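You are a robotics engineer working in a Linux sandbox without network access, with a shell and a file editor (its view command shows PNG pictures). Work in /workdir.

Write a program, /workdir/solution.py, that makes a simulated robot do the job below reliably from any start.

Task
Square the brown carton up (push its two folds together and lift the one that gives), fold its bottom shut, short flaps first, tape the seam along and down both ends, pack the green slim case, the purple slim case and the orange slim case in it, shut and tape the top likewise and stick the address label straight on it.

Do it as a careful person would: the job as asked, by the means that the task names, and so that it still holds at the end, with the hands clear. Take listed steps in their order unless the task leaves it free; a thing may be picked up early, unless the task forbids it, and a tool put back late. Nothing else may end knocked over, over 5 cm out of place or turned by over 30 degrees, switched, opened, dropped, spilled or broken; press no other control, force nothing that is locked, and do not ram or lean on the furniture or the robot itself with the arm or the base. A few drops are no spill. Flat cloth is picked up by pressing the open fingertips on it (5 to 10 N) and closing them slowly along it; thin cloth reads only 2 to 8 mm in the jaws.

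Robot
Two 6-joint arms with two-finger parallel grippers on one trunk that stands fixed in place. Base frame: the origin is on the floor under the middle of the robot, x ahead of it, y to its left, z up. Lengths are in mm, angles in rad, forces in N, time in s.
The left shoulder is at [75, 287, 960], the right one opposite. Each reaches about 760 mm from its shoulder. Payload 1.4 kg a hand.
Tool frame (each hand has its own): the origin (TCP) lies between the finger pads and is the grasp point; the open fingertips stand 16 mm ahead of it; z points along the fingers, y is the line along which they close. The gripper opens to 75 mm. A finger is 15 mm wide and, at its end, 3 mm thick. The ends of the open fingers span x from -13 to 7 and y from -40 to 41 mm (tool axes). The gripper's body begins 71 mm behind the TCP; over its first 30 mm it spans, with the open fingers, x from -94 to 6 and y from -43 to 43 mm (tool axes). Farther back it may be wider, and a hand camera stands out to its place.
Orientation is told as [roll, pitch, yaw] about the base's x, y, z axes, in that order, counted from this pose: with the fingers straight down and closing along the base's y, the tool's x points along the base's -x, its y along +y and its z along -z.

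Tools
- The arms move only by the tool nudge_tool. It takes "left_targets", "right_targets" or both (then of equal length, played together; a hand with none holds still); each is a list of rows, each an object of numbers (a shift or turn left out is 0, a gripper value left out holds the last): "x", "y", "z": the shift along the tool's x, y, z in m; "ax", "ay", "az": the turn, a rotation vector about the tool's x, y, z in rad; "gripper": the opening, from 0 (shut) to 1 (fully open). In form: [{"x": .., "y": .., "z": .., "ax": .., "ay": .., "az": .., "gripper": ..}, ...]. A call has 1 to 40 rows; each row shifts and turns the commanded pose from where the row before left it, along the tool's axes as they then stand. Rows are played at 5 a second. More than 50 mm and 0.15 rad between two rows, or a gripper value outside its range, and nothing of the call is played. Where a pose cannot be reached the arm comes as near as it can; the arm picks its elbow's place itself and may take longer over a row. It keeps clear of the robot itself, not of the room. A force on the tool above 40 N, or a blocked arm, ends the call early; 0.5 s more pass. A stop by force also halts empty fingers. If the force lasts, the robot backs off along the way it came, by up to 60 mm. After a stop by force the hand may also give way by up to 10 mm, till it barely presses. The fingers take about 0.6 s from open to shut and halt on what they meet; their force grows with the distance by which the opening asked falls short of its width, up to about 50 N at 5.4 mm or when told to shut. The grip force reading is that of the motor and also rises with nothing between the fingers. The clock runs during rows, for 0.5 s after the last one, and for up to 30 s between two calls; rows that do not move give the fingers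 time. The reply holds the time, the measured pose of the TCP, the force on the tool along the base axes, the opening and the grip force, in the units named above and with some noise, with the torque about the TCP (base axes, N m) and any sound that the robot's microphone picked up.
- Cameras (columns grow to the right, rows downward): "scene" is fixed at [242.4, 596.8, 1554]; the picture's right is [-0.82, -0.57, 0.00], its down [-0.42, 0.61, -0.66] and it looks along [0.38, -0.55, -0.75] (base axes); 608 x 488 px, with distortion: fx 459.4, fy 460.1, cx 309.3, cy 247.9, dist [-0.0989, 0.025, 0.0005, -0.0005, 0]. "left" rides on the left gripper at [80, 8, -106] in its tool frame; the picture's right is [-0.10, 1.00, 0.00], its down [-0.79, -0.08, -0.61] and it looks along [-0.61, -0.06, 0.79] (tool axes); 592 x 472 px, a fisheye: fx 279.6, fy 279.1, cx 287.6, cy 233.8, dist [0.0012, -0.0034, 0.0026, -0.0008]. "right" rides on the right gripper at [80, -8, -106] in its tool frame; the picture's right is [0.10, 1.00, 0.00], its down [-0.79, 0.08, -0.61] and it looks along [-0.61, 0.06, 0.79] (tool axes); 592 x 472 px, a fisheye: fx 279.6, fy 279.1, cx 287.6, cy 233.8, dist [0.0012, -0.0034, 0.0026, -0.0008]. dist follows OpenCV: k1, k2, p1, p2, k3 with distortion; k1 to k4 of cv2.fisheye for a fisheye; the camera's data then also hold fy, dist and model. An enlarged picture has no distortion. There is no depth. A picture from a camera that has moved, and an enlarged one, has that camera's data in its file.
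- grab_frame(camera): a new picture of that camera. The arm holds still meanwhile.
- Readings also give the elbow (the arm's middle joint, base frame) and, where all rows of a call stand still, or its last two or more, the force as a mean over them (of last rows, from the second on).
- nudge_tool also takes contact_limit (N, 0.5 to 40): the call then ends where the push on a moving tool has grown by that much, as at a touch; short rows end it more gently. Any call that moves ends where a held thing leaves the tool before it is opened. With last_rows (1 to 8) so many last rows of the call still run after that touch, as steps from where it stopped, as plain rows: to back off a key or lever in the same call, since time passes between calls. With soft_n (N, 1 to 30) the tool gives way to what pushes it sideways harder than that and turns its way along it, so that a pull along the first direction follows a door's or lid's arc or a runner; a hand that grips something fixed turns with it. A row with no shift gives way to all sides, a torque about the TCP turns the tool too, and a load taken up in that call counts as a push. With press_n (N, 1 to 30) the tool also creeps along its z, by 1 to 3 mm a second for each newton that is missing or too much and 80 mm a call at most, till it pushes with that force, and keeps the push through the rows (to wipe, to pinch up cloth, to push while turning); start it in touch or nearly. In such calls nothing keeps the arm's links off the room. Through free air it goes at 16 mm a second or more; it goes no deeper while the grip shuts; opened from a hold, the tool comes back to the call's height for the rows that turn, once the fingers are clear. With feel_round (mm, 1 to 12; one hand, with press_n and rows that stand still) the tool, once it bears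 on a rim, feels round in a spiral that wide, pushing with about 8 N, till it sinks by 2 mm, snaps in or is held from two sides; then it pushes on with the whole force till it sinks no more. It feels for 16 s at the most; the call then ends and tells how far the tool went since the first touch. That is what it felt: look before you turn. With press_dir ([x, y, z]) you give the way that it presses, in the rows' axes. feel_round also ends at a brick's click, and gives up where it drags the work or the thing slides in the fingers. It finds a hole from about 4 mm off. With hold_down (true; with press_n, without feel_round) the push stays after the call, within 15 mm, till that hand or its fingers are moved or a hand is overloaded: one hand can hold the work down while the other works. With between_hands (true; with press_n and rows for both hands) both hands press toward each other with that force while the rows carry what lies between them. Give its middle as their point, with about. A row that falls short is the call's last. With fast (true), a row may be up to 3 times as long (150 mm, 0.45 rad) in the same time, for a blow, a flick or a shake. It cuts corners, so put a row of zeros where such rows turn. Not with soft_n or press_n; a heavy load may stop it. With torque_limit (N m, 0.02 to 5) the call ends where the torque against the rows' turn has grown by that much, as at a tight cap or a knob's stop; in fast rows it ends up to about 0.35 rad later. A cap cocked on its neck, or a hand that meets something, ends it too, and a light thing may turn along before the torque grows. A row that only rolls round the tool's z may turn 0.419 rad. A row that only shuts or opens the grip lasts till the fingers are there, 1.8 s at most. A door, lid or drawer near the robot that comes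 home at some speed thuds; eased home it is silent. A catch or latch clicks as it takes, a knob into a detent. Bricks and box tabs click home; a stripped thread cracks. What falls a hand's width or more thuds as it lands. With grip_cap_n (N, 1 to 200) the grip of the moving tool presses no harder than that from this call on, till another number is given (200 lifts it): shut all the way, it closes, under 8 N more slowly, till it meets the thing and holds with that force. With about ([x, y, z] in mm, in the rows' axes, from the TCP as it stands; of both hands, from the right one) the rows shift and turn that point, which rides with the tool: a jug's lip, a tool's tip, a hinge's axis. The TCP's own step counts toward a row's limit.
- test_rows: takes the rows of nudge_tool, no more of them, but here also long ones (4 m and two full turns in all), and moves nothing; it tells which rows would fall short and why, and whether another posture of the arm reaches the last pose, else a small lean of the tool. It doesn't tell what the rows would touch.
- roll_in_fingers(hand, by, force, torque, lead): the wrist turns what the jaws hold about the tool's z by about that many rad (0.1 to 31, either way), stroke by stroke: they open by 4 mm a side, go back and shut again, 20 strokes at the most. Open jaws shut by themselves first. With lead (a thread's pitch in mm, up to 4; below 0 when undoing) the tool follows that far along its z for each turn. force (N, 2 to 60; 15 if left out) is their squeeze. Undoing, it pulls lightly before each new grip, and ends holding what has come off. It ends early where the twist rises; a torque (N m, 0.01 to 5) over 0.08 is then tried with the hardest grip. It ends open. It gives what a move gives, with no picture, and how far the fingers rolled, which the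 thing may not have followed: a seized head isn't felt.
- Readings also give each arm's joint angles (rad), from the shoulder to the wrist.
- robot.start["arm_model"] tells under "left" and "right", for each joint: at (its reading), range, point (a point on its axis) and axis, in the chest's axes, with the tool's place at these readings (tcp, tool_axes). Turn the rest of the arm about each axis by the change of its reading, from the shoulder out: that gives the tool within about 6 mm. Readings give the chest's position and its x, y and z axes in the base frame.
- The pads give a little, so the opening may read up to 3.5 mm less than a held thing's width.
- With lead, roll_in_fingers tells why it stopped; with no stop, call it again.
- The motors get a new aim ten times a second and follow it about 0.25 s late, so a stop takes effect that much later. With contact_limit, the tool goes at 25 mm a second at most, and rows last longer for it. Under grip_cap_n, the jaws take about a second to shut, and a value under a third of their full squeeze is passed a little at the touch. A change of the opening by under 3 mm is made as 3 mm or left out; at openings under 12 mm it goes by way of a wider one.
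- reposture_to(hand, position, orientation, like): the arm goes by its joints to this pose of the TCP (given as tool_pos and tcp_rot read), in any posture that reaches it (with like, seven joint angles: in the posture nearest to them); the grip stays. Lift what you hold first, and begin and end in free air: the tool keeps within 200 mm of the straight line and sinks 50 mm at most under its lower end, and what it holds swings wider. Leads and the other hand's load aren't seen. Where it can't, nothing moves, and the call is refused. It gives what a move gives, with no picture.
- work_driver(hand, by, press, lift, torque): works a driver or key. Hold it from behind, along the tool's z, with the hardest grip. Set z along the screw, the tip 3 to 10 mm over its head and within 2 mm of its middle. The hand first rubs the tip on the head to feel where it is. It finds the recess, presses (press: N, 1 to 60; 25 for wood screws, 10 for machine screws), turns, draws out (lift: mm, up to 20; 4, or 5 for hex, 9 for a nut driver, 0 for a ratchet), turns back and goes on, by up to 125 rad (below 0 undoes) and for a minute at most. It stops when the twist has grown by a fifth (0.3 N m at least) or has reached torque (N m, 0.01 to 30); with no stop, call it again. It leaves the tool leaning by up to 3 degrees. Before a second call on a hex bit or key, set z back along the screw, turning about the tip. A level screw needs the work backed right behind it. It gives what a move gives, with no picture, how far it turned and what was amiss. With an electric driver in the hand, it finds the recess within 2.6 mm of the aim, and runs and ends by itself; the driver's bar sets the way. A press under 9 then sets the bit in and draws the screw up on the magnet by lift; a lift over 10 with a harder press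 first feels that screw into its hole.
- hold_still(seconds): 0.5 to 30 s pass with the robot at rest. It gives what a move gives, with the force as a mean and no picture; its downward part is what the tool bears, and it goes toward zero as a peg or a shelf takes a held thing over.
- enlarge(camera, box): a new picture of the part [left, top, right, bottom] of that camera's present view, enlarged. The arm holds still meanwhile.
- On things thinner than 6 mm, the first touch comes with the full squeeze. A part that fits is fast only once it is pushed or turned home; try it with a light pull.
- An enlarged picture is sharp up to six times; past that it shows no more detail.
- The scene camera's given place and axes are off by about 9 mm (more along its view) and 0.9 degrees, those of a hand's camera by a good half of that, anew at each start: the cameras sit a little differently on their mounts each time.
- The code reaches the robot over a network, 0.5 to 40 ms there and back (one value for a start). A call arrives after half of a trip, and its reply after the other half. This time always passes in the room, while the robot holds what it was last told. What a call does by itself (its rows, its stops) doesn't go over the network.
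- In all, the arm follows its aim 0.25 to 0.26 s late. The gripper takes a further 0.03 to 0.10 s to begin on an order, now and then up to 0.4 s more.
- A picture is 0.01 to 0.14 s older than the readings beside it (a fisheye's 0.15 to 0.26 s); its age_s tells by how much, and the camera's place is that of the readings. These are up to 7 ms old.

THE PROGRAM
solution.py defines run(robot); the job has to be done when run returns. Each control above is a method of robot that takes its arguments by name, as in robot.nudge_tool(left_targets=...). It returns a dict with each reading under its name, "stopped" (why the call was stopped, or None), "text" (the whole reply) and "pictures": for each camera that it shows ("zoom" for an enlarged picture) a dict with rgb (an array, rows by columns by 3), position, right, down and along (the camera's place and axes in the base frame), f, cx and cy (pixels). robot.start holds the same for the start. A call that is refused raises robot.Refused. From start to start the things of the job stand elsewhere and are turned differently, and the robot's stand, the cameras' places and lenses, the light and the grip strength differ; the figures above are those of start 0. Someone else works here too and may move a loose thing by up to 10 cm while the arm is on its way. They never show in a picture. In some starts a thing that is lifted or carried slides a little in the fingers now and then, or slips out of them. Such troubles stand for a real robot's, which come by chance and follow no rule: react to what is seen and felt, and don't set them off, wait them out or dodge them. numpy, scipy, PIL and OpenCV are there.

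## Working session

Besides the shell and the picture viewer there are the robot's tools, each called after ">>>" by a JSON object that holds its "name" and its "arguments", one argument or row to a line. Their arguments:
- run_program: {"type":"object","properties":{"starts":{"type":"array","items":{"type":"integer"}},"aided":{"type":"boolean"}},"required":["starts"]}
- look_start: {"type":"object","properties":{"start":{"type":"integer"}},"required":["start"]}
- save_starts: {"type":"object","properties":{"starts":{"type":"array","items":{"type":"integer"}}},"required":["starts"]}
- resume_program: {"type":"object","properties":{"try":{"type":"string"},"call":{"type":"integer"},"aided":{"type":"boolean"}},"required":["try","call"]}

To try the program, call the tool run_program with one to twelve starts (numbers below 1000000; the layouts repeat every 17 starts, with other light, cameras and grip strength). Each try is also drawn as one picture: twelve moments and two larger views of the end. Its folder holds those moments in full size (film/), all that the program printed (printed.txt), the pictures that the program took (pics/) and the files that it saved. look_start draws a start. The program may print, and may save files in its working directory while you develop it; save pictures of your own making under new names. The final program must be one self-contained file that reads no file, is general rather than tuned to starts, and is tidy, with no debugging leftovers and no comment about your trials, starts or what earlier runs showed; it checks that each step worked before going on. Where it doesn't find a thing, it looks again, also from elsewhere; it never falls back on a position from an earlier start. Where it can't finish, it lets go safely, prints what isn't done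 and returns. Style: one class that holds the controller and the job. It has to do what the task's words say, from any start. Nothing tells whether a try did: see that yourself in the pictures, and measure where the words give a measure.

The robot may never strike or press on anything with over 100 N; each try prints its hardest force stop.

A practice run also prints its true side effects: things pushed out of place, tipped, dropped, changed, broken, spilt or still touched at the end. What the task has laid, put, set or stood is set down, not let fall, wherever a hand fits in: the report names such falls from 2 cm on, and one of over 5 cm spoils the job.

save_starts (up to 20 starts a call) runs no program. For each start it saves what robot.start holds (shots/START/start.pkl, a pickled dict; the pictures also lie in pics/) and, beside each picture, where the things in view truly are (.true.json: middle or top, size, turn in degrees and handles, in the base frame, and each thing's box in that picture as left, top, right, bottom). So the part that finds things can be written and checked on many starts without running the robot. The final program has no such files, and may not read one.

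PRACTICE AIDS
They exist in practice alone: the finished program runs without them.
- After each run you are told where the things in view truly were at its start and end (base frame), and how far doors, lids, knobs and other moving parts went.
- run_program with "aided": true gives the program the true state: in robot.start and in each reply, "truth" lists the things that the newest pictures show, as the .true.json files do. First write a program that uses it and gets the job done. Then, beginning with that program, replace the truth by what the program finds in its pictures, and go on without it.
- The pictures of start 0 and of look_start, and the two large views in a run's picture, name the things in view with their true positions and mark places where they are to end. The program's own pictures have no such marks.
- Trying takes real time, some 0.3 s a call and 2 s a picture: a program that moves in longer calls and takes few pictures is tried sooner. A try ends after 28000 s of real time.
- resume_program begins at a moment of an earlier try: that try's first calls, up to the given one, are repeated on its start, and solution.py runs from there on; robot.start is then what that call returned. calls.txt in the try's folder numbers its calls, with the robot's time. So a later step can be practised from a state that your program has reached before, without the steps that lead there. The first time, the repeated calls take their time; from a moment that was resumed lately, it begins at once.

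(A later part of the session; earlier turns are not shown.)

```bash
cd /workdir/dev; cat kin.py base.py mo.py clear.py
```

```text
import numpy as np
from scipy.spatial.transform import Rotation as Ro
PI=np.pi
R0=np.diag([-1.,1,-1])
LO=np.array([-2.583,-1.536,0.035,-1.536,0.035,-2.059]);HI=np.array([3.019,2.059,3.054,1.536,3.107,2.059])
SG={'left':1,'right':-1}
def rot(axis,a):
    axis=np.asarray(axis,float); return Ro.from_rotvec(axis/np.linalg.norm(axis)*a).as_matrix()
def Rx(a): return rot([1,0,0],a)
def Ry(a): return rot([0,1,0],a)
def Rz(a): return rot([0,0,1],a)
def rv(R): return Ro.from_matrix(R).as_rotvec()
def rpy2R(r): return Ro.from_euler('xyz',r).as_matrix()@R0
def R2rpy(R): return Ro.from_matrix(R@R0).as_euler('xyz')
def unit(v): v=np.asarray(v,float); return v/np.linalg.norm(v)
def frame(z,y=None,x=None):
    z=unit(z)
    if y is not None:
        y=unit(np.asarray(y,float)-z*np.dot(y,z)); x=np.cross(y,z)
    else:
        x=unit(np.asarray(x,float)-z*np.dot(x,z)); y=np.cross(z,x)
    return np.c_[x,y,z]
def chain(h,q):
    s=SG[h]; b=np.array([60,300*s,960.])
    A=Rz(-s*q[0]); p2=b+A@[20,0,0]
    B=A@Ry(q[1]); p3=p2+B@[0,0,264]
    C=B@Ry(q[2]); p4=p3+C@[-60,0,245]
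    D=C@Ry(q[3]); p5=p4+D@[0,0,74]
    E=D@Rx(-s*(q[4]-PI/2))
    F=E@Rz(-s*q[5])
    p=p5+F@[44,0,166.3]
    return [b,p2,p3,p4,p5,p5],[np.array([0,0,-s]),A[:,1],A[:,1],A[:,1],-s*D[:,0],-s*E[:,2]],p,F
def fk(h,q): return chain(h,q)[2:]
def jac(h,q):
    P,A,p,_=chain(h,q)
    return np.array([np.r_[np.cross(a,(p-o)/1000),a] for o,a in zip(P,A)]).T
def ik(h,p,R):
    """joint angles and margin to limits (rad; reach counted as well)"""
    s=SG[h]; w=np.asarray(p)-R@[44,0,166.3]-[60,300*s,960]
    yaw=np.arctan2(w[1],w[0]); M=Rz(-yaw)@R; z=M[:,2]
    pitch=np.arctan2(z[0],z[2])
    if pitch<-0.5: pitch+=2*PI
    side=-np.arcsin(np.clip(z[1],-1,1))
    N=Rx(-side)@Ry(-pitch)@M; roll=np.arctan2(N[1,0],N[0,0])
    r=np.hypot(w[0],w[1])-20-74*np.sin(pitch); zz=w[2]-74*np.cos(pitch)
    L=np.hypot(60,245); d=np.hypot(r,zz)
    c=(d*d-264**2-L*L)/(2*264*L)
    e=np.arccos(np.clip(c,-1,1))
    q2=np.arctan2(r,zz)-np.arctan2(L*np.sin(e),264+L*np.cos(e)); q3=e+np.arctan2(60,245)
    q=np.array([-s*yaw,q2,q3,pitch-q2-q3,PI/2-s*side,-s*roll])
    return q,min((q-LO).min(),(HI-q).min(),(264+L-d)/100)
def q6(j): j=list(j); return np.array(j[:2]+j[3:])
if __name__=='__main__':
    import pickle
    for s in (0,3,8):
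        d=pickle.load(open(f'/workdir/shots/{s}/start.pkl','rb'))
        for h in SG:
            q=q6(d[h+'_joint angles']); p,R=fk(h,q)
            print(p-d[h+'_tool_pos'],rv(R@rpy2R(d[h+'_tcp_rot']).T),np.abs(ik(h,p,R)[0]-q).max())
    rng=np.random.default_rng(0)
    for h in SG:
        q=np.array([.3,.5,1.4,.6,.7,1.1]); p,R=fk(h,q); print(ik(h,p,R))
        J=jac(h,q)
        for i in range(6):
            dq=np.zeros(6);dq[i]=1e-5;p1,R1=fk(h,q+dq); assert np.allclose(np.r_[(p1-p)/1000,rv(R1@R.T)]/1e-5,J[:,i],atol=1e-3),i
KP=np.array([80,80,80,10,10,10.])
def pushing(h,p,R,F,at=(0,0,0),T=(0,0,0)):
    """commanded pose that makes the tool at (p,R) exert F at tool point at"""
    q,_=ik(h,p,R); F=np.asarray(F,float)
    return fk(h,q+jac(h,q).T@np.r_[F,np.cross(R@np.asarray(at,float)/1000,F)+T]/KP)
import numpy as np, pickle, os, sys, json, cv2
from kin import *
np.set_printoptions(precision=1,suppress=True,linewidth=170)
H=('left','right')
def V(*a): return np.array(a,float)
D=np.radians
class Base:
    def __init__(s,robot,resume=None):
        s.robot=robot; s.r={}; s.n=0; s.hist=[]; s.lf=open('log.txt','w'); s.truth={}
        s.r.update(robot.start)
        if resume:
            t,c=resume
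            for e in pickle.load(open(f'/workdir/runs/{t}/hist.pkl','rb')):
                if e['n']<=c: s.r={**s.r,**e['r']}; s.cmd=dict(e['cmd']); s.hist.append(e)
            s.n=c
        else:
            s.cmd={h:s.pose(h) for h in H}
        s.note_truth(robot.start)
    def note_truth(s,r):
        for t in r.get('truth') or []: s.truth[t['name']]=t
    def log(s,*a): print(*a,file=s.lf,flush=True)
    def pose(s,h): return np.array(s.r[h+'_tool_pos']),rpy2R(s.r[h+'_tcp_rot'])
    def call(s,name,**k):
        r=getattr(s.robot,name)(**k); s.n+=1
        s.r.update({a:b for a,b in r.items() if a not in('pictures',)}); s.note_truth(r)
        s.last=r
        return r
    def record(s,tag=''):
        s.hist.append(dict(n=s.n,tag=tag,cmd=dict(s.cmd),r={a:b for a,b in s.r.items() if a not in('pictures','arm_model')}))
        pickle.dump(s.hist,open('hist.pkl','wb'))
    def show(s,tag,hands):
        for h in hands:
            p,R=s.pose(h); c,C=s.cmd[h]
            s.log(f"#{s.n} t={s.r['clock']} {tag} {h[0]} p{p} e{p-c} r{np.degrees(rv(R@C.T))} F{np.array(s.r[h+'_force'])} g{s.r[h+'_grip_width']}/{s.r[h+'_grip_force']}")
        for l in s.last['text'].split('\n'):
            if not l.startswith(('clock','stops so','left_','right_','chest','left joints','right joints')): s.log('     >>',l[:260])
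    def play(s,tag='',**k):
        """left/right: list of (p,R,grip or None), one per row"""
        paths={h:k.pop(h) for h in H if h in k}; paths={h:v for h,v in paths.items() if v}
        n=max(len(v) for v in paths.values())
        for h in paths: paths[h]=list(paths[h])+[paths[h][-1]]*(n-len(paths[h]))
        for i0 in range(0,n,40):
            args={}
            for h,v in paths.items():
                p,R=s.cmd[h]; rows=[]
                for w in v[i0:i0+40]:
                    d=R.T@(w[0]-p)/1000; a=rv(R.T@w[1])
                    row=dict(zip(('x','y','z','ax','ay','az'),map(float,np.r_[d,a])))
                    if len(w)>2 and w[2] is not None: row['gripper']=float(np.clip(w[2]/75,0,1))
                    rows.append(row); p,R=w[0],w[1]
                args[h+'_targets']=rows
            r=s.call('nudge_tool',**args,**k)
            free=not(r['stopped'] or 'press_n' in k or 'soft_n' in k)
            for h,v in paths.items():
                w=v[min(i0+40,n)-1]
                s.cmd[h]=(np.array(w[0]),w[1]) if free else s.resync(h,v[i0:i0+40])
            s.record(tag); s.show(tag,paths)
            if r['stopped']: return r
        return r
    def resync(s,h,v):
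        p,R=s.pose(h)
        if 'now the measured' in s.last['text']: return p,R
        pts=[s.cmd[h]]+[w[:2] for w in v]; best=(1e9,None)
        for a,b in zip(pts,pts[1:]):
            d=b[0]-a[0]; t=np.clip((p-a[0])@d/max(d@d,1e-9),0,1); c=a[0]+t*d
            if np.linalg.norm(p-c)<best[0]: best=(np.linalg.norm(p-c),(c,a[1]@Ro.from_rotvec(t*rv(a[1].T@b[1])).as_matrix()))
        return best[1] if best[0]<8 else (p,best[1][1])
    def seg(s,a,b,step=30,turn=0.12,n=None):
        d=b[0]-a[0]; w=rv(a[1].T@b[1])
        n=n or max(1,int(np.ceil(max(np.linalg.norm(d)/step,np.linalg.norm(w)/turn))))
        g=b[2] if len(b)>2 else None
        return [(a[0]+d*i/n,a[1]@Ro.from_rotvec(w*i/n).as_matrix(),g) for i in range(1,n+1)]
    def go(s,tag='',step=30,turn=0.12,rest=1,**k):
        """left/right: waypoint or list of waypoints (p,R[,grip])"""
        W={h:(k.pop(h)) for h in H if h in k}
        W={h:([v] if isinstance(v,tuple) else v) for h,v in W.items()}
        m=max(map(len,W.values())); cur={h:s.cmd[h] for h in W}; P={h:[] for h in W}
        for i in range(m):
            nx={}
            for h,v in W.items():
                w=v[min(i,len(v)-1)]
                nx[h]=(cur[h][0] if w[0] is None else np.array(w[0],float),cur[h][1] if w[1] is None else w[1],w[2] if len(w)>2 else None)
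            n=max(len(s.seg(cur[h],nx[h],step,turn)) for h in W)
            for h in W: P[h]+=s.seg(cur[h],nx[h],n=n); cur[h]=nx[h]
        for h in W:
            mg=min(ik(h,w[0],w[1])[1] for w in P[h])
            if mg<0: s.log('   !! margin',h,round(mg,2),np.round(ik(h,*min(P[h],key=lambda w:ik(h,w[0],w[1])[1])[:2])[0],2).tolist())
            P[h]+=[P[h][-1]]*rest
        return s.play(tag,**P,**k)
    def grip(s,h,w,rows=3,**k): return s.play('grip',**{h:[(*s.cmd[h],w)]*rows},**k)
    def by(s,h,d,tag='by',**k): return s.go(tag,**{h:(s.cmd[h][0]+d,None)},**k)
    def jump(s,h,p,R,**k):
        r=s.call('reposture_to',hand=h,position=[float(a) for a in p],orientation=[float(a) for a in R2rpy(R)],**k)
        s.cmd[h]=(np.array(p,float),R); s.record('jump'); s.show('jump',[h]); return r
    def wait(s,t):
        s.call('hold_still',seconds=t); s.record('wait'); s.show('wait',H)
    def pic(s,cam,name=None,box=None):
        r=s.call('enlarge',camera=cam,box=[int(b) for b in box]) if box is not None else s.call('grab_frame',camera=cam)
        s.record('pic'); p=r['pictures']['zoom' if box is not None else cam]
        nm=f'p{s.n:03d}_{name or cam}'
        cv2.imwrite(nm+'.png',p['rgb'][:,:,::-1]); pickle.dump(dict(p,truth=r.get('truth')),open(nm+'.pkl','wb'))
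        if r.get('truth'):
            s.log(f'#{s.n} T',' | '.join(f"{t['name'].replace('brown carton ','').replace(' flap','')}:"+(f"{t['now']:.0f}" if 'now' in t else f"{[int(x) for x in t.get('centre',t.get('top'))]} y{t['yaw']:.0f} t{t.get('tilt')}") for t in r['truth'] if s.keep(t['name'])))
        return p
    def keep(s,n): return 'carton' in n or 'gun' in n
    def zoom(s,p,half,name=None):
        c=s.robot.start['pictures']['scene'] if 'scene' in (s.robot.start.get('pictures') or {}) else s.scene
        u=project(c,[p])[0]; d=(np.asarray(p)-c['position'])@c['along']; w=half*c['f']/d
        x0=np.clip(u[0]-w,0,608-2*w); y0=np.clip(u[1]-w*.8,0,488-1.6*w)
        return s.pic('scene',name or 'zoom',[max(x0,0),max(y0,0),min(x0+2*w,608),min(y0+1.6*w,488)])
def project(c,P):
    P=np.asarray(P,float)-c['position']; x=P@c['right'];y=P@c['down'];z=P@c['along']
    m=c.get('model')
    if m=='fisheye':
        r=np.hypot(x,y)+1e-9; t=np.arctan2(r,z); k=c['dist']; td=t*(1+k[0]*t**2+k[1]*t**4+k[2]*t**6+k[3]*t**8); x,y=x/r*td,y/r*td
    else:
        x,y=x/z,y/z
        if m:
            k=c['dist']; r2=x*x+y*y; f=1+k[0]*r2+k[1]*r2**2+k[4]*r2**3
            x,y=x*f+2*k[2]*x*y+k[3]*(r2+2*x*x),y*f+k[2]*(r2+2*y*y)+2*k[3]*x*y
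    return np.stack([c['f']*x+c['cx'],c.get('fy',c['f'])*y+c['cy']],-1)
def rays(c,U):
    U=np.asarray(U,float).reshape(-1,2); x=(U[:,0]-c['cx'])/c['f']; y=(U[:,1]-c['cy'])/c.get('fy',c['f']); m=c.get('model')
    if m=='fisheye':
        td=np.hypot(x,y)+1e-9; t=td.copy(); k=c['dist']
        for _ in range(6): t=td/(1+k[0]*t**2+k[1]*t**4+k[2]*t**6+k[3]*t**8)
        d=np.c_[x/td*np.sin(t),y/td*np.sin(t),np.cos(t)]
    else:
        if m: x,y=cv2.undistortPoints(np.c_[x,y][:,None],np.eye(3),np.array(c['dist']))[:,0].T
        d=np.c_[x,y,np.ones_like(x)]
    d=d@np.array([c['right'],c['down'],c['along']]); return d/np.linalg.norm(d,axis=1)[:,None]
def onz(c,U,z):
    d=rays(c,U); return c['position']+d*((z-c['position'][2])/d[:,2])[:,None]
def mk(robot,start,resume=None,cls=Base):
    b=cls(robot,resume); b.scene=pickle.load(open(f'/workdir/shots/{start}/start.pkl','rb'))['pictures']['scene']; return b
def hz(b,h,P,half,name=None):
    """enlarge hand camera round a point"""
    p,R=b.pose(h); s=SG[h]
    c=dict(position=p+R@V(80,8*s,-106),right=R@V(-.1*s,1,0),down=R@V(-.79,-.08*s,-.61),along=R@V(-.61,-.06*s,.79),f=279.6,cx=287.6,cy=233.8,model='fisheye',dist=[0,0,0,0])
    u=project(c,[P])[0]; x0=np.clip(u[0]-half,0,592-2*half); y0=np.clip(u[1]-half*.8,0,472-1.6*half)
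    return b.pic(h,name or h+'z',[x0,y0,x0+2*half,y0+1.6*half])
TIP=V(-3,0,16)
def tip(p,R,t=TIP): return (np.array(p,float)-R@t,R)
DB=np.array([.007,.022,.013,.015,.01,.016])
def settle(b,h,p,R,tol=1.5,n=6):
    """bring the read pose onto (p,R)"""
    qd,_=ik(h,p,R)
    for i in range(n):
        pm,Rm=b.pose(h)
        if np.linalg.norm(pm-p)<tol and np.linalg.norm(rv(Rm@R.T))<0.012: break
        q,_=ik(h,pm,Rm); qc,_=ik(h,*b.cmd[h]); e=qd-q; lead=qc-q
        lead=np.where(np.abs(e)<0.0015,lead*0.7,np.where(lead*e>0,lead,np.sign(e)*DB*0.6))
        b.go('settle',**{h:fk(h,qd+lead)},rest=1)
ROLLER=V(186.5,34.5,0); GCOM=V(75,-15,0)
def gunR(psi,lean):
    m=V(np.cos(psi),np.sin(psi),0); return frame(V(m[1],-m[0],0),x=-V(0,0,1)*np.cos(lean)-m*np.sin(lean))
def gunpose(c,psi,lean,F=(0,0,0),h='left',W=5.):
    R=gunR(psi,lean); p=np.asarray(c,float)-R@ROLLER
    return pushing(h,p,R,np.asarray(F,float)+V(0,0,W),ROLLER,np.cross(R@(GCOM-ROLLER)/1000,V(0,0,W)))
def gun_truth(b):
    t=b.truth['red tape gun']; return np.array(t['centre']),Rz(D(t['yaw']))
def lookat(h,P,cam,up=(0,0,1)):
    """tool pose whose camera at cam looks at P (picture's down toward -up)"""
    s=SG[h]; a=unit(np.asarray(P,float)-cam); d=unit(-(np.asarray(up,float)-a*np.dot(up,a)))
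    A=unit(V(-.61,-.06*s,.79)); Dn=V(-.79,-.08*s,-.61); Dn=unit(Dn-A*(Dn@A))
    R=np.c_[np.cross(d,a),d,a]@np.c_[np.cross(Dn,A),Dn,A].T
    return (cam-R@V(80,8*s,-106),R)
def viewpose(h,P,cam,minz=790):
    best=None; a=unit(np.asarray(P,float)-cam)
    for off in (0,-.3,.3,-.6,.6):
      for r in np.arange(-PI,PI,.2):
        p,R=lookat(h,P,cam,rot(a,r)@V(0,0,1)); R=R@Ry(off); p=cam-R@V(80,8*SG[h],-106)
        m=min(ik(h,p,R)[1],.3)-.2*abs(off)-.02*abs(r)+min(0,p[2]-minz)/50
        if best is None or m>best[0]: best=(m,p,R)
    return best[1:]
def jgo(b,tag='',dq=.1,**k):
    W={h:k.pop(h) for h in H if h in k}; Q={h:(ik(h,*b.cmd[h])[0],ik(h,*w[:2])[0]) for h,w in W.items()}
    n=max(int(np.ceil(np.abs(q1-q0).max()/dq)) for q0,q1 in Q.values())+1
    return b.go(tag,step=49,turn=.149,**{h:[(*fk(h,q0+(q1-q0)*t),W[h][2] if len(W[h])>2 else None) for t in np.linspace(0,1,n+1)[1:]] for h,(q0,q1) in Q.items()},**k)
"""motion layer: aims are wanted poses + force; friction and load are fed forward"""
from base import *
LEAD={'left':np.array([[8.3,22.5,12,18,19,16],[-3.8,-21,-25.5,-15.5,-15,-14]])/1000,
      'right':np.array([[5.2,18.5,13.5,16.5,16,14],[-7.8,-22,-16.5,-19,-20.5,-17]])/1000}
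Z3=np.zeros(3); UP=V(0,0,1)
class Aim:
    """tool point `at` placed at `p`, pushing with force F there"""
    def __init__(s,p,R,at=Z3,F=Z3,grip=None,T=None):
        s.R=R; s.at=np.asarray(at,float); s.p=np.asarray(p,float); s.F=np.asarray(F,float); s.grip=grip
    @property
    def tcp(s): return s.p-s.R@s.at
    def but(s,d=Z3,**k):
        return Aim(**{**dict(p=s.p+d,R=s.R,at=s.at,F=s.F,grip=None),**k})
def stand(h,a):
    c=a.tcp+a.R@V(85,8*SG[h],-120); return max(c[0]-178,c[2]-872)/100
class Mo(Base):
    def __init__(s,robot,resume=None):
        Base.__init__(s,robot,resume)
        s.aim={h:Aim(*s.pose(h)) for h in H}; s.lead={h:np.zeros(6) for h in H}; s.load={h:(0,Z3) for h in H}; s.mem={}
        if resume and 'aim' in s.hist[-1]:
            e=s.hist[-1]; s.aim={h:Aim(**e['aim'][h]) for h in H}; s.lead=dict(e['lead']); s.load=dict(e['load']); s.mem=dict(e.get('mem',{})); s.truth={**e.get('truth',{}),**s.truth}
        elif resume:
            for h in H: s.lead[h]=np.clip(ik(h,*s.cmd[h])[0]-ik(h,*s.pose(h))[0],LEAD[h][1],LEAD[h][0])
    def record(s,tag=''):
        s.hist.append(dict(n=s.n,tag=tag,cmd=dict(s.cmd),aim={h:dict(vars(a)) for h,a in s.aim.items()},lead=dict(s.lead),load=dict(s.load),mem=dict(s.mem),truth=dict(s.truth),r={a:b for a,b in s.r.items() if a not in('pictures','arm_model','truth')}))
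        pickle.dump(s.hist,open('hist.pkl','wb'))
    def point(s,h,at=None):
        p,R=s.pose(h); return p+R@(s.aim[h].at if at is None else at)
    def show(s,tag,hands):
        for h in hands:
            a=s.aim[h]; p,R=s.pose(h); c=p+R@a.at
            s.log(f"#{s.n} t={s.r['clock']} {tag} {h[0]} p{c} e{c-a.p} r{np.degrees(rv(R@a.R.T))} F{np.round(s.r[h+'_force']).astype(int)} g{s.r[h+'_grip_width']}".replace('  ',' '))
        for l in s.last['text'].split('\n'):
            if not l.startswith(('clock','stops so','left_','right_','chest','left joints','right joints')): s.log('     >>',l[:260])
    def command(s,h,a,q):
        W,com=s.load[h]; lift=W*UP
        wrench=np.r_[a.F+lift,(np.cross(a.R@a.at,a.F)+np.cross(a.R@com,lift))/1000]
        return fk(h,np.clip(q+s.lead[h]+jac(h,q).T@wrench/KP,LO+.002,HI-.002))
    def between(s,h,a,b,t,joint):
        pa=a.tcp+a.R@b.at
        if joint:
            p,R=fk(h,(1-t)*ik(h,a.tcp,a.R)[0]+t*ik(h,b.tcp,b.R)[0]); p=p+R@b.at
        else: p,R=pa+t*(b.p-pa),a.R@Ro.from_rotvec(t*rv(a.R.T@b.R)).as_matrix()
        return Aim(p,R,b.at,a.F+t*(b.F-a.F),b.grip)
    def move(s,tag='',step=25,turn=.1,rest=1,joint=False,**k):
        W={h:k.pop(h) for h in H if h in k}; W={h:[v] if isinstance(v,Aim) else list(v) for h,v in W.items()}
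        rows={h:[] for h in W}; worst=9; cur=dict(s.cmd); Q={h:ik(h,s.aim[h].tcp,s.aim[h].R)[0] for h in W}
        for i in range(max(map(len,W.values()))):
            A={h:s.aim[h] for h in W}; B={h:v[min(i,len(v)-1)] for h,v in W.items()}
            n=max(max(np.linalg.norm(B[h].p-A[h].tcp-A[h].R@B[h].at)/step,np.linalg.norm(rv(A[h].R.T@B[h].R))/turn,np.linalg.norm(B[h].F-A[h].F)/4,
                  np.abs(ik(h,B[h].tcp,B[h].R)[0]-Q[h]).max()/turn*joint,1) for h in W); n=int(np.ceil(n-1e-6))
            for j in range(1,n+1):
                nx={}
                for h in W:
                    a=s.between(h,A[h],B[h],j/n,joint); q,m=ik(h,a.tcp,a.R); m=min(m,stand(h,a)); dq=q-Q[h]; Q[h]=q
                    if m<worst: worst=m; wq=(h,q)
                    s.lead[h]=np.clip(s.lead[h]+dq*12,np.minimum(LEAD[h][1]*.9,s.lead[h]),np.maximum(LEAD[h][0]*.9,s.lead[h]))
                    nx[h]=(*s.command(h,a,q),a.grip)
                m=max(len(s.seg(cur[h],nx[h],49,.148)) for h in W)
                for h in W: rows[h]+=s.seg(cur[h],nx[h],n=m); cur[h]=nx[h]
            for h in W: s.aim[h]=B[h]
        if worst<0.05: s.log('   !! margin',tag,wq[0],round(worst,2),np.round(wq[1],2).tolist())
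        if worst<-0.03: raise RuntimeError('margin '+tag)
        r=s.play(tag,**{h:v+[v[-1]]*rest for h,v in rows.items()},**k)
        if 'out of reach' in r['text']: raise RuntimeError('reach '+tag+str([l for l in r['text'].split(chr(10)) if 'reach' in l]))
        if r['stopped']:
            for h in H: s.aim[h]=Aim(s.point(h),s.pose(h)[1],s.aim[h].at); s.lead[h]=np.zeros(6); s.cmd[h]=s.pose(h)
        return r
    def settle(s,*hands,tol=1.2,n=4):
        for _ in range(n):
            todo={}
            for h in hands:
                a=s.aim[h]; p,R=s.pose(h); d=a.p-p-R@a.at
                if np.linalg.norm(d)<tol: continue
                e=ik(h,a.tcp,a.R)[0]-ik(h,p,R)[0]; L=s.lead[h]
                now=L+e
                s.lead[h]=np.where(np.abs(e)<.002,L,np.where(e*now>0,np.where(np.abs(now)>.006,L+e,np.where(e>0,*LEAD[h])*.7),np.where(e>0,*LEAD[h])*.7))
                s.lead[h]=np.clip(s.lead[h],LEAD[h][1]*2.2,LEAD[h][0]*2.2); todo[h]=a
            if not todo: break
            s.move('settle',**todo)
    def extra(s,h):
        """force at the aim's point that the arm exerts beyond friction and load"""
        a=s.aim[h]; p,R=s.pose(h); q=ik(h,p,R)[0]; qc=ik(h,*s.cmd[h])[0]-s.lead[h]
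        J=jac(h,q); J=J[:3]+np.cross(J[3:].T,R@a.at/1000).T; W,com=s.load[h]
        tau=qc-q-jac(h,q).T@np.r_[W*UP,np.cross(R@com,W*UP)/1000]/KP
        return np.linalg.solve(J@(J.T/KP[:,None]),J@tau)
    def track(s,tag,steps,top=20,**k):
        """follow the steps one call each, carrying the force found so far forward"""
        for st in steps:
            for h,a in st.items():
                F=s.extra(h); F=s.aim[h].F+.9*(F-s.aim[h].F); a.F=F*min(1,top/max(np.linalg.norm(F),1e-6))
            r=s.move(tag,**st,**k)
            if r['stopped']: break
        return r
    def grip(s,h,w,rows=3,**k): return s.move('grip',rest=rows,**{h:s.aim[h].but(grip=w)},**k)
    def by(s,h,d,tag='by',**k): return s.move(tag,**{h:s.aim[h].but(d)},**k)
    def T(s,name): return s.truth['brown carton'+(' '+name if name else '')]
def finger(side,w): return V(-3,side*(w/2+1),16)
def pinchR(h,e,gam,eps):
    """e: unit axis from right to left; tool leans gam toward d(eps)"""
    fw=np.cross(e,UP); d=fw*np.cos(eps)-UP*np.sin(eps); n=-SG[h]*e
    return frame(n*np.cos(gam)+d*np.sin(gam),x=d*np.cos(gam)-n*np.sin(gam))
END=V(-3,0,16)
from mo import *
def hand_points(h,w):
    P=[]
    for z,x0,t in((16,-5,2),(6,-14,4),(-4,-23,5.5),(-12,-31,7),(-22,-40,11),(-33,-50,16),(-44,-70,21),(-51,-95,24),(-64,-95,26)):
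        for x in np.linspace(x0,7,2+int((7-x0)/12)):
            for sd in(1,-1): P+=[(x,sd*(w/2+.1),z),(x,sd*(w/2+t),z)]
    P+=[(x,y,z) for x in np.linspace(-97,7,8) for y in np.linspace(-44,44,8) for z in(-70,-90)]
    P+=[(-46+29*np.cos(a),29*np.sin(a),z) for a in np.arange(0,6.28,.5) for z in(-105,-125,-145,-170,-195)]
    P+=[(x,8*SG[h],-126) for x in range(-15,75,10)]+[(85+a,8*SG[h]+y,-126+c) for a,c in((16,0),(-16,0),(0,16),(0,-16)) for y in(-12,12)]
    return np.array(P,float)
def world(h,a,w): return hand_points(h,w)@a.R.T+a.tcp
def boxd(P,c,R,half):
    q=np.abs((P-c)@R)-half; return np.linalg.norm(np.maximum(q,0),axis=1)+np.minimum(q.max(1),0)
def carton(c,R,up=(0,0,0,0),dn=(0,0,0,0)):
    """panels; R columns: seam dir, across, axis up. flap angles: +u,-u (short), +v,-v (long)"""
    out={}
    for i,(n,ax,d,hh,wd,fw) in enumerate((('u+',V(1,0,0),110,47,85,79),('u-',V(-1,0,0),110,47,85,79),('v+',V(0,1,0),86,50.5,110,104),('v-',V(0,-1,0),86,50.5,110,104))):
        t=np.cross(UP,ax); out[n]=(c+R@ax*d,R@np.c_[ax,t,UP],V(1.8,wd,hh))
        for sg,A,nm in((1,up,'^'),(-1,dn,'_')):
            a=D(A[i]); dr=sg*UP*np.cos(a)-ax*np.sin(a); out[n+nm]=(c+R@(ax*d+sg*UP*hh+dr*43),R@np.c_[np.cross(t,dr),t,dr],V(1.8,fw,43))
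    return out
def gaps(h,a,w,panels,lim=12):
    P=world(h,a,w); o=[]
    for n,bx in panels.items():
        d=boxd(P,*bx); i=d.argmin()
        if d[i]<lim: o.append('%s %.0f@%s'%(n,d[i],hand_points(h,w)[i].astype(int).tolist()))
    if P[:,2].min()<745: o.append('table %.0f'%(P[:,2].min()-740))
    return o
```

```bash
cd /workdir/dev; cat job.py s3.py s4.py s5.py; cat ../runs/063_start4/solution.py; cat ../runs/064_start4/solution.py; cat l.sh
```

```text
from mo import *
def az(a): return V(np.cos(a),np.sin(a),0)
class Job(Mo):
    quiet=False
    def keep(s,n): return False if s.quiet else n in('brown carton','brown carton left wall')
    def show(s,*a):
        if not s.quiet or s.last['stopped']: Mo.show(s,*a)
    def flat(s):
        """fold A, and unit vector from C to A"""
        s.truth={}; s.pic('scene')
        L={'':(0,0),'left wall':(25,0),'back wall':(-170,0),'right wall':(-195,0)}
        for n,(o,d) in dict(front=(0,94),left=(25,90),back=(-170,94),right=(-195,90)).items(): L[n+' top flap']=(o,d); L[n+' bottom flap']=(o,-d)
        for cam in H+(None,):
            P=[(complex(L[n][1],L[n][0]),complex(*s.T(n)['centre'][:2])) for n in L if ('brown carton '+n).strip() in s.truth]
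            if len(P)>2 or not cam: break
            s.pic(cam)
        a,b=np.array(P).T; r=((b-b.mean())*np.conj(a-a.mean())).sum(); r/=abs(r); A=b.mean()+r*(110j-a.mean())
        return V(A.real,A.imag,742),V(-r.imag,r.real,0)
    def tilted(s,h,e,t,pitch=0):
        fw=np.cross(e,UP); return rot(e,D(-pitch))@rot(fw,D(-SG[h]*t))@np.c_[-fw,e,-UP]
    def drag(s,A1,e1):
        A,e=s.flat()
        if np.linalg.norm(A-A1)<10 and e@e1>.999: return A,e
        def both(A,e,z,F): return {h:Aim(A-e*d+UP*z,s.tilted(h,e,22,15),TIP,-UP*F,0) for h,d in(('left',25),('right',235))}
        s.move('above',**both(A,e,60,0)); s.move('press',**both(A,e,8,6),step=15)
        p0={h:s.point(h) for h in H}; a0=both(A,e,8,6); a1=both(A1,e1,8,6); want={h:p0[h]+a1[h].p-a0[h].p for h in H}
        for h in H: d=a1[h].p-a0[h].p; a1[h].F=a1[h].F+3*d/(np.linalg.norm(d)+5)
        s.move('drag',**a1,step=10)
        for _ in range(2):
            er={h:(want[h]-s.point(h))*V(1,1,0) for h in H}
            if max(map(np.linalg.norm,er.values()))<5: break
            s.move('more',**{h:s.aim[h].but(er[h]) for h in H},step=6)
        s.move('ease',**{h:Aim(s.point(h),s.aim[h].R,TIP,-2*UP) for h in H}); s.move('lift',**{h:s.aim[h].but(UP*80+SG[h]*e1*60,F=Z3) for h in H})
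        return s.flat()
def margin(h,a): return min(ik(h,a.tcp,a.R)[1],stand(h,a)+.15)
def best(h,aims,enough=.22):
    """first aim with enough room to the joint limits, else the roomiest"""
    return max(aims,key=lambda a:min(margin(h,a),enough))
class Dry(Job):
    def play(s,tag='',**k):
        for h in H:
            if h in k:
                a=s.aim[h]; s.cmd[h]=k[h][-1][:2]; s.r[h+'_tool_pos']=a.tcp; s.r[h+'_tcp_rot']=R2rpy(a.R)
                s.log(tag,h[0],a.p,'m%.2f'%margin(h,a),np.round(ik(h,a.tcp,a.R)[0],2).tolist())
        s.last=dict(stopped=None,text=''); return s.last
    def log(s,*a): print(*a)
    def pic(s,*a,**k): pass
    def wait(s,t): pass
class Fake:
    def __init__(s,n): s.start=pickle.load(open(f'/workdir/shots/{n}/start.pkl','rb'))
def start(robot,n,resume=None):
    if robot is None: os.chdir('/tmp'); return mk(Fake(n),n,resume,Dry)
    return mk(robot,n,resume,Job)
def square(s,A,e,yc,wR=19,F=16):
    fw=np.cross(e,UP); RL=s.tilted('left',e,22); RR=s.tilted('right',e,23); f=V(-3,wR/2+2.2,16)
    C=A-e*390; C[2]=740+(wR+4.4)*np.sin(D(23))
    s.move(left=Aim(A+e*10+UP*50,RL,TIP,grip=0),right=Aim(C-e*6+UP*50,RR,f,grip=wR))
    s.move(left=Aim(A+e*10,RL,TIP,(0,0,-3)),right=Aim(C-e*6,RR,f,(0,0,-3)),step=12)
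    s.move('touch',left=Aim(A-e*2,RL,TIP,-2*e-3*UP),right=Aim(C+e*2,RR,f,2*e-3*UP),step=6); C=s.point('right'); A=s.point('left')
    s.move('squeeze',left=Aim(A,RL,TIP,-F*e-4*UP),right=Aim(C,RR,f,F*e-4*UP))
    s.mem['sq']=(A,C,e,f); arc(s,yc)
def arc(s,yc,F=16,skip=0,hold=0):
    A,C,e,f=s.mem['sq']; B=(A-220*e+C+170*e)/2; B[2]=C[2]-6; go=yc+85-B[1]
    def both(th,ro,F,tl,tr,k=0):
        o=B+e*go*k; a=o+217*(e*np.cos(D(ro))+UP*np.sin(D(ro))); c=o+168*(-e*np.cos(D(th-ro))+UP*np.sin(D(th-ro))); u=unit(c-a)*F
        c[2]=max(c[2],B[2]+6)
        P=range(0,50,5) if th>20 else [0]
        return dict(left=best('left',[Aim(a,s.tilted('left',e,tl,p),TIP,u-UP*(3 if ro==0 else 1)) for p in P]),right=best('right',[Aim(c,s.tilted('right',e,tr,p),f,-u-UP*(ro>0)) for p in P]))
    def seq(*L): return {h:[both(*l)[h] for l in L] for h in H}
    if not skip: s.move('arc',**seq((8,0,F,22,23),(15,0,F-1,22,28),(25,0,11,22,35)),step=7); s.pic('right')
    if not skip: s.move('arc',**seq((40,8,8,30,42,.1),(60,24,6,45,50,.3),(90,38,4.5,55,55,.6),(110,45,4,60,58,.8),(128,50,4,62,60,1)),step=10); s.pic('right'); s.pic('left')
    if hold: s.wait(hold)
    s.move('back',**seq((108,46,1.5,60,55,1)),step=10); s.pic('right')
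    s.move('roll',**seq((106,75,1.5,52,45,1),(102,100,1,45,38,1)),step=10); s.pic('right'); s.pic('left')
    L=s.aim['left']
    s.move('off',left=[L.but(e*25+UP*25,F=Z3),L.but(e*130+UP*30,F=Z3,R=s.tilted('left',e,45,25))],right=[s.aim['right'].but(-e*15+UP*5,F=Z3),s.aim['right'].but(-e*50+UP*90,F=Z3)],step=12); s.wait(2); s.zoom(V(435,100,820),260); s.pic('right')
Job.square=square
def pinch(c,e,half,gam,eps,F,w=60,grip=None):
    return {h:Aim(c+SG[h]*e*half,pinchR(h,e,D(gam),D(eps)),END,-SG[h]*e*F,grip) for h in H}
def seqs(L): return {h:[l[h] for l in L] for h in L[0]}
from clear import *
def leaned(x,top):
    """tool down with its x toward `x`, then its top leaned by the horizontal vector `top` (degrees)"""
    R=frame(-UP,x=x); n=np.linalg.norm(top)
    return rot(np.cross(UP,top),D(n))@R if n>1e-6 else R
def flaps(b,end='bottom'):
    return ' '.join('%s %.0f'%(n[0],b.T(f'{n} {end} flap')['now']) for n in('left','right','front','back'))+' sq %.0f'%b.T('left wall')['now']
def boxpose(b):
    f,k,l,r=(V(*b.T(n)['centre']) for n in('','back wall','left wall','right wall')); u=unit((l-r)*V(1,1,0)); u*=np.sign(u[0]+u[1]); return (f+k+l+r)/4,u,np.cross(UP,u)
def see(b,tag,end='bottom',cams=('scene',)):
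    for c in cams: b.pic(c)
    if not isinstance(b,Dry): c,u,v=boxpose(b); b.log(tag,'t%.0f'%b.r['clock'],c,'psi %.0f'%np.degrees(np.arctan2(u[1],u[0])),flaps(b,end),'tilt',b.T('')['tilt'])
def onflap(h,hinge,inward,th,r,R,w=0,out=0,at=TIP):
    """closed hand touching the outer face of a flap folded by th"""
    t=D(th); d=UP*np.cos(t)+inward*np.sin(t); n=UP*np.sin(t)-inward*np.cos(t)
    P=(hand_points(h,w)-at)@R.T; P=P[abs(P@d+r-43)<43]
    return Aim(hinge+d*r+n*(out+2-(P@n).min()),R,at,grip=w)
def flapdirs(inward,th): t=D(th); return UP*np.cos(t)+inward*np.sin(t),UP*np.sin(t)-inward*np.cos(t)
def flapR(inward,x,tilt,lean):
    """tool x toward x (along the hinge), top leaned toward x by lean, then toward inward by tilt"""
    return rot(np.cross(UP,inward),D(tilt))@leaned(x,x*lean)
def clamp(hinge,inward,x,th,tilt,lean,w,r=70,N=0,Fr=0,out=0,grip=None):
    """the outer finger's tip on the flap's outer face"""
    d,n=flapdirs(inward,th); R=flapR(inward,x,tilt,lean); side=np.sign(-R[:,1]@inward)
    return Aim(hinge+d*r+n*(1.8+out),R,V(0,side*w/2,15),-n*N-d*Fr,w if grip is None else grip)
def fold(b,spec,angles,r=60,k=.8,tag='fold',**kw):
    """spec[h]=(hinge,inward,R(th)); push the flaps along their normals, learning the force"""
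    bias=b.mem.setdefault('bias',{h:0. for h in H})
    for th in angles:
        A={}
        for h,(hg,inw,Rf) in spec.items():
            n=flapdirs(inw,th)[1]; a=onflap(h,hg,inw,th,r,Rf(th)); a.F=-n*np.clip(k*.53*D(th)/r*1000+bias[h],0,24); A[h]=a
        b.move(tag,**A,**kw)
        for h,(hg,inw,Rf) in spec.items():
            n=flapdirs(inw,th)[1]; bias[h]+=.7*np.clip((A[h].F-b.extra(h))@n,-4,4)
SK=unit(V(-45,0,-49))
def hookR(inward,beta,a=0,l=0):
    """the fingers' sloping side rises inward at beta; a: its swing to the side, l: roll about it"""
    side=np.cross(UP,inward); s=unit(inward*np.cos(D(beta))+UP*np.sin(D(beta))+side*np.tan(D(a)))
    y=unit(np.cross(UP,s)); Y=V(0,1,0)
    return rot(s,D(l))@np.c_[s,y,np.cross(s,y)]@np.c_[SK,Y,np.cross(SK,Y)].T
def hook(hinge,inward,th,R,d,N=0,out=0):
    """flap edge d from the tip along the sloping side; the tip on the face once that is flatter"""
    dr,n=flapdirs(inward,th); s=R@SK; p=hinge+dr*86+n*2-s*d; t=np.cross(UP,inward); p=p-t*((p-hinge)@t)*.5
    p=p+n*max(0,2-(p-hinge)@n)
    return Aim(p+UP*out,R,V(-5,0,16),-UP*N,0)
def fetch_gun(b):
    h='left'; c,G=gun_truth(b); R=G@R0; p=c+G@V(-75,-16,0); p[2]=765
    b.move('gun',left=Aim(p+UP*100,R,grip=55),joint=True); b.move('gun',left=Aim(p,R)); b.grip(h,0,rows=4,grip_cap_n=200)
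    R2=Rz(D(108))@R0; p2=V(400,375,765); b.load[h]=(5,V(-100,15,0))
    b.move('turn',left=[Aim(p+UP*45,R),Aim(p2+UP*45,R2),Aim(p2+UP*4,R2)]); b.load[h]=(0,Z3); b.move('set',left=Aim(p2,R2)); b.grip(h,55); b.by(h,UP*110); b.pic('left')
    c,G=gun_truth(b); p=c+G@V(-45,-16,0); p[2]=765; R=G@Rz(PI)@R0
    b.move('gun',left=[Aim(p+UP*100,Rz(D(20))@R0),Aim(p+UP*100,R),Aim(p,R)]); b.grip(h,0,rows=4); b.load[h]=(5,GCOM); b.by(h,UP*130)
def roller(p,psi,lean,F=Z3): return Aim(p,gunR(psi,D(lean)),ROLLER,F)
def glide(b,h,a,n,N,tag='glide',keep=.9,**k):
    """go to a along a surface with outward normal n, pressing with N"""
    F=b.extra(h); F=keep*(F-n*(F@n)); F*=min(1,4/max(np.linalg.norm(F),1e-6))
    assert abs((b.point(h,a.at)-a.p)@n)<22,'lost surface'
    p=a.p+n*((b.point(h,a.at)-a.p)@n); b.aim[h]=b.aim[h].but(n*((b.point(h)-b.aim[h].p)@n))
    return b.move(tag,**{h:a.but(p=p,F=F-n*N)},**k)
def heard(r): return [l[7:] for l in r['text'].split('\n') if l.startswith('heard')]
import sys; sys.path.insert(0,'/workdir/dev')
from job import *
def run(robot):
    b=start(robot,4,('040_start4',33))
    def hold(x,y,psi,al,pitch,up=0,back=0,grip=None,wide=86):
        Z=Rz(D(psi)); G=V(x,y,740+up+262*np.sin(D(al))+168*np.cos(D(al)))-Z@Ry(D(al))@V(back,0,0)
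        return {h:Aim(G+Z@V(0,SG[h]*wide,0),Z@Ry(D(pitch-90))@R0,grip=grip) for h in H}
    b.move('clear',right=b.aim['right'].but(V(-20,-40,70)),left=b.aim['left'].but(V(-40,40,0)))
    b.move('ready',**hold(313,80,1,0,40,up=40,back=32,grip=40,wide=130),joint=True)
    if robot:
      p0,Rc=b.cmd['right']
      for y in (0,-150,-300):
        for z in (790,830,870,900,930):
          R=Ry(D(-45))@R0; rows=[]; p,Rp=p0,Rc
          for x in range(190,40,-5):
            t=V(x,y,z)-R@V(80,-8,-106); d=Rp.T@(t-p)/1000; rows.append(dict(zip(('x','y','z','ax','ay','az'),map(float,np.r_[d,rv(Rp.T@R)])))); p,Rp=t,R
          r=b.call('test_rows',right_targets=rows); b.log(y,z,r['text'][:170].replace('\n',' '))
    b.move('ready',**hold(313,80,1,0,25,back=32)); b.settle(*H); b.pic('left'); b.pic('right')
    b.move('in',**hold(313,80,1,0,25),step=12)
    b.move('grip',**hold(313,80,1,0,25,grip=0),rest=6,grip_cap_n=20); b.pic('left')
    b.move('s1',**seqs([hold(320,70,1,15,40,5),hold(330,60,1,30,55,8),hold(340,50,1,45,68,0)]),step=15); b.pic('scene')
    for h in H:
        b.grip(h,16); b.move('re',**{h:hold(340,50,1,45,25)[h]}); b.grip(h,0,rows=6)
    b.pic('scene')
    b.move('s2',**seqs([hold(360,50,5,60,40,10),hold(390,50,10,75,55,12),hold(430,50,15,90,68,12),hold(430,50,15,90,68,-2)]),step=15); b.pic('scene')
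    b.move('open',**hold(430,50,15,90,68,grip=40),rest=3); b.move('off',**hold(430,50,15,90,60,back=50)); b.pic('scene'); b.pic('right')
if __name__=='__main__': run(None)
import sys; sys.path.insert(0,'/workdir/dev')
from job import *
def run(robot):
    b=start(robot,4,('047_start4',75)); b.quiet=True
    def rep(tag,*hs):
        see(b,tag,cams=('scene',)+hs[:1]); b.log('     ',*[f'e{(b.point(h)-b.aim[h].p)@B} F{b.extra(h)@B}' for h in hs])
    def chk(tag,h,A,up):
        if not robot: print('chk',tag,'m%.2f'%margin(h,A),gaps(h,A,0,carton(c,B,up)))
        return {h:A}
    c,u,v=boxpose(b); B=np.c_[u,v,UP]
    park={h:Aim(V(330,SG[h]*260,1060),leaned(V(-1,0,0),V(-15,SG[h]*10,0)),TIP,grip=0) for h in H}
    b.move('park',**park); h='left'
    for s,a,l,off in((1,15,10,10),(-1,18,-18,-12)):
        c,u,v=boxpose(b); B=np.c_[u,v,UP]; inw=-s*u; hg=c+s*u*108+UP*47+v*off
        def at(th,N=0,out=0):
            be=np.interp(th,[45,65,80,100,130],[17,21,28,40,50] if s>0 else [17,20,22,22,22]); k=np.interp(th,[80,110],[1,.6 if s>0 else 1])
            A=hook(hg,inw,th,hookR(inw,be,a*k,l*k),np.interp(th,[0,70],[34,22]),N,out)
            return chk((s,th),h,A,(th,0,0,0) if s>0 else (90,th,0,35*(th>100)))
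        b.move('over',**at(0,out=40),joint=True); b.move('down',**seqs([at(0,out=6),at(0,9)])); rep('press',h)
        b.move('fold',**seqs([at(12,9),at(30,7)]),step=8); rep('30',h)
        b.move('fold',**seqs([at(50,6),at(65,5),at(80,5),at(95,5 if s>0 else 8),at(110,5 if s>0 else 11)]+[at(120,5)]*(s>0)),step=12); rep('end',h)
        if s>0: b.wait(10); b.move('back',**seqs([at(t,0,8) for t in (100,80,60)]+[{h:Aim(c+UP*175+v*40-u*40,leaned(v,v*25-u*20),TIP)}])); rep('free',h)
    c,u,v=boxpose(b); B=np.c_[u,v,UP]
    def skid(th,N=0,out=0,du=55):
        R=hookR(-v,np.interp(th,[20,90],[-14,14])); dr,n=flapdirs(v,th)
        return chk(('skid',th),'right',Aim(c-v*86+UP*(50.5+out)+u*du+dr*86+n*2-R@SK*np.interp(th,[0,40,90],[28,20,12]),R,V(-5,0,16),-UP*N,0),(90,90,0,th))
    b.move('over',**skid(0,out=30,du=40),joint=True); b.move('down',**seqs([skid(0,out=6),skid(0,8)]))
    for th,N in((15,8),(40,7)): b.move('fold',**skid(th,N),step=8); rep('long %d'%th,'right','left')
    b.move('up',left=[at(95,0,8)[h],at(60,0,15)[h],Aim(c+UP*175+v*60-u*50,leaned(-u,v*25-u*20),TIP),park['left']]); rep('up','right')
    b.move('fold',**seqs([skid(60,6,du=40),skid(75,6,du=40),skid(88,6,du=40)]),step=12); rep('long 90','right')
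    b.move('back',**seqs([skid(60,0,15,du=30),skid(30,0,30,du=20)])); rep('free','right')
    c,u,v=boxpose(b); B=np.c_[u,v,UP]
    def pull(th,N=0,out=0):
        return chk(('pull',th),'right',hook(c+v*86+UP*50.5+u*np.interp(th,[0,90],[0,30]),-v,th,hookR(-v,np.interp(th,[0,50,90],[18,18,13]),np.interp(th,[0,90],[12,0]),np.interp(th,[0,90],[20,5])),np.interp(th,[0,50,90],[34,26,12]),N,out),(90,90,th,max(th,47)))
    b.move('over',**pull(0,out=30)); b.move('down',**seqs([pull(0,out=6),pull(0,10)])); rep('press','right')
    b.move('fold',**seqs([pull(12,10),pull(30,8)]),step=8); rep('30','right')
    b.move('fold',**seqs([pull(50,9),pull(70,12),pull(90,15)]),step=10); rep('90','right'); b.zoom(c+UP*50,170)
if __name__=='__main__': run(None)
import sys; sys.path.insert(0,'/workdir/dev')
from job import *
def run(robot):
    b=start(robot,4,('063_start4',178)); b.quiet=True; h='left'
    assert 15<b.r['left_grip_width']<26
    c,u,v=boxpose(b); B=np.c_[u,v,UP]; psi=np.arctan2(u[1],u[0]); top=c+UP*52.5
    RO=ROLLER+V(11,-5*np.sign(gunR(psi,0)[:,1]@u),0); b.aim[h]=b.aim[h].but(b.aim[h].R@(RO-ROLLER),at=RO)
    def say(tag,pic=False):
        b.log(b.n,tag,(b.point(h)-top)@B,'F',b.extra(h)@B,heard(b.last))
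        if pic: b.pic('right',tag)
    def at(x,z,l,F=Z3): return roller(top+u*x+UP*z,psi,l,F).but(at=RO)
    def brace(f): return b.aim['right'].but(F=b.aim['right'].F*UP+u*f)
    def gl(tag,x,z,l,n,N,pic=False): glide(b,h,at(x,z,l),n,N,step=8,turn=.06,right=brace(N*(n@u)*.6)); say(tag,pic); return heard(b.last)
    b.zoom(top,170,'before')
    for x in(88,94,100,105):
        if gl('top',x,12,52,UP,9) and x>90: break
    p=(b.point(h)-top)@B; b.move('edge',left=[at(p[0],14,52),at(135,14,52),at(135,-14,52)],step=6); say('edge'); b.settle(h,n=1,tol=3); say('edge')
    b.move('touch',left=at(120,-12,52,-2*u),step=5); say('touch')
    for z in(-12,-12,-22,-32,-42,-52,-62,-72): gl('far',122,z,52,u,7)
    for l in(45,38,30):
        if gl('lean',122,-65,l,u,5): break
    b.move('away',left=at(160,-55,40),right=brace(0)); say('away'); b.pic('left'); b.move('away',left=at(175,30,5)); say('away'); b.pic('left')
    b.move('away',left=[at(0,60,0),roller(top-u*100+v*200+UP*50,psi,0)]); b.zoom(top,170,'all'); see(b,'all',cams=())
    b.move('again',left=[at(-20,60,0),at(-20,20,0)]); b.move('down',left=at(-20,12,0,-UP*4),step=6); say('down')
    for x in(-20,10,40): gl('again',x,12,0,UP,9)
    for z in(40,70,100,130,160): b.move('up',left=at(40,z,0)); say('up')
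    b.move('away',left=roller(top-u*100+v*200+UP*120,psi,0)); say('away'); b.zoom(top,170,'all')
    b.move('off',right=b.aim['right'].but(UP*90-v*30,F=Z3))
    b.move('look',right=Aim(top-u*135-v*50+UP*60,leaned(-u,-v*15))); b.pic('right')
if __name__=='__main__': run(None)
import sys; sys.path.insert(0,'/workdir/dev')
from job import *
def run(robot):
    b=start(robot,4,('062_start4',151)); b.quiet=True; h='left'
    assert 15<b.r['left_grip_width']<26
    c,u,v=boxpose(b); B=np.c_[u,v,UP]; psi=np.arctan2(u[1],u[0]); top=c+UP*52.5
    def say(tag,pic=False):
        b.log(b.n,tag,(b.point(h)-top)@B,'F',b.extra(h)@B,heard(b.last))
        if pic: b.pic('right',tag)
    def at(x,z,l,F=Z3): return roller(top+u*x+UP*z,psi,l,F)
    def brace(f): return b.aim['right'].but(F=b.aim['right'].F*UP+u*f)
    def gl(tag,x,z,l,n,N,pic=False): glide(b,h,at(x,z,l),n,N,step=8,turn=.06,right=brace(N*(n@u)*.6)); say(tag,pic)
    b.move('touch',left=at(-120,-50,0,2*u),step=6); say('touch')
    for z,N in((-50,4),(-50,5),(-50,6),(-50,7),(-35,7),(-16,7),(-14,1)): gl('wall',-122,z,0,-u,N)
    b.move('corner',left=[at(-120,38,0),at(-92,38,0)],right=brace(0),step=10); say('corner',True); b.zoom(b.point(h)-u*15,100,'over')
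    b.move('down',left=at(-92,12,0,-UP*4),step=6); say('down')
    for x in(-92,-65,-40): gl('top',x,12,0,UP,9)
    b.zoom(b.point(h)-u*15,100,'top'); see(b,'top',cams=())
    a=b.aim['right']; RR=leaned(-u,-v*40-u*15)
    b.move('off',right=[Aim(b.point('right'),a.R,a.at,-3*UP),a.but(UP*40-v*30,F=Z3),Aim(top+u*10-v*66+UP*30,RR,TIP),Aim(top+u*10-v*66,RR,TIP,-UP*12)],step=12); say('side',True); see(b,'side')
    if robot: c,u,v=boxpose(b); B=np.c_[u,v,UP]; psi=np.arctan2(u[1],u[0]); top=c+UP*52.5
    for x,l in((-20,0),(5,0),(30,0),(50,10),(65,25),(80,40),(95,52)): gl('top',x,12,l,UP,9,x in(30,95))
    gl('top',102,12,52,UP,3)
    b.move('edge',left=at(138,14,52),step=5); say('edge'); b.move('edge',left=at(138,-14,52),step=5); say('edge',True)
    b.move('touch',left=at(122,-14,52,-2*u),step=5); say('touch')
    for z in(-15,-30,-50): gl('far',122,z,52,u,7,z==-50)
    for l in(45,38,30): gl('lean',122,-50,l,u,5)
    b.move('away',left=at(160,-55,30),right=brace(0)); say('away',True); b.move('away',left=at(175,30,5)); say('away')
    b.move('away',left=[roller(top+UP*60,psi,0),roller(top-u*100+v*200+UP*50,psi,0)]); b.zoom(top,170,'all'); see(b,'all',cams=())
if __name__=='__main__': run(None)
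import sys; sys.path.insert(0,'/workdir/dev')
from job import *
def run(robot):
    b=start(robot,4,('063_start4',178)); b.quiet=True; h='left'
    assert 15<b.r['left_grip_width']<26
    c,u,v=boxpose(b); B=np.c_[u,v,UP]; psi=np.arctan2(u[1],u[0]); top=c+UP*52.5
    RO=ROLLER+V(11,-5*np.sign(gunR(psi,0)[:,1]@u),0); b.aim[h]=b.aim[h].but(b.aim[h].R@(RO-ROLLER),at=RO)
    def say(tag,pic=False):
        b.log(b.n,tag,(b.point(h)-top)@B,'F',b.extra(h)@B,heard(b.last))
        if pic: b.pic('right',tag)
    def at(x,z,l,F=Z3): return roller(top+u*x+UP*z,psi,l,F).but(at=RO)
    def brace(f): return b.aim['right'].but(F=b.aim['right'].F*UP+u*f)
    def gl(tag,x,z,l,n,N,pic=False): glide(b,h,at(x,z,l),n,N,step=8,turn=.06,right=brace(N*(n@u)*.6)); say(tag,pic); return heard(b.last)
    b.zoom(top,170,'before')
    for x in(88,94,100,105):
        if gl('top',x,12,52,UP,9) and x>90: break
    p=(b.point(h)-top)@B; b.move('edge',left=[at(p[0],14,52),at(135,14,52),at(135,-14,52)],step=6); say('edge'); b.settle(h,n=1,tol=3); say('edge')
    b.move('touch',left=at(120,-12,52,-2*u),step=5); say('touch')
    for z in(-12,-12,-22,-32,-42,-52,-62,-72): gl('far',122,z,52,u,7)
    for l in(45,38,30):
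        if gl('lean',122,-65,l,u,5): break
    b.move('away',left=at(160,-55,40),right=brace(0)); say('away'); b.pic('left'); b.move('away',left=at(175,30,5)); say('away'); b.pic('left')
    b.move('away',left=[at(0,60,0),roller(top-u*100+v*200+UP*50,psi,0)]); b.zoom(top,170,'all'); see(b,'all',cams=())
    b.move('again',left=[at(-20,60,0),at(-20,20,0)]); b.move('down',left=at(-20,12,0,-UP*4),step=6); say('down')
    for x in(-20,10,40): gl('again',x,12,0,UP,9)
    for z in(40,70,100,130,160): b.move('up',left=at(40,z,0)); say('up')
    b.move('away',left=roller(top-u*100+v*200+UP*120,psi,0)); say('away'); b.zoom(top,170,'all')
    b.move('off',right=b.aim['right'].but(UP*90-v*30,F=Z3))
    b.move('look',right=Aim(top-u*135-v*50+UP*60,leaned(-u,-v*15))); b.pic('right')
if __name__=='__main__': run(None)
#!/bin/bash
cd /workdir; dev/last.sh ${1:-4} ${2:-380} | tail -n +2 | grep -v " T " | tr '\n' '~' | sed 's/~     / /g; s/ tilt 90//g; s/  */ /g' | tr '~' '\n'
```

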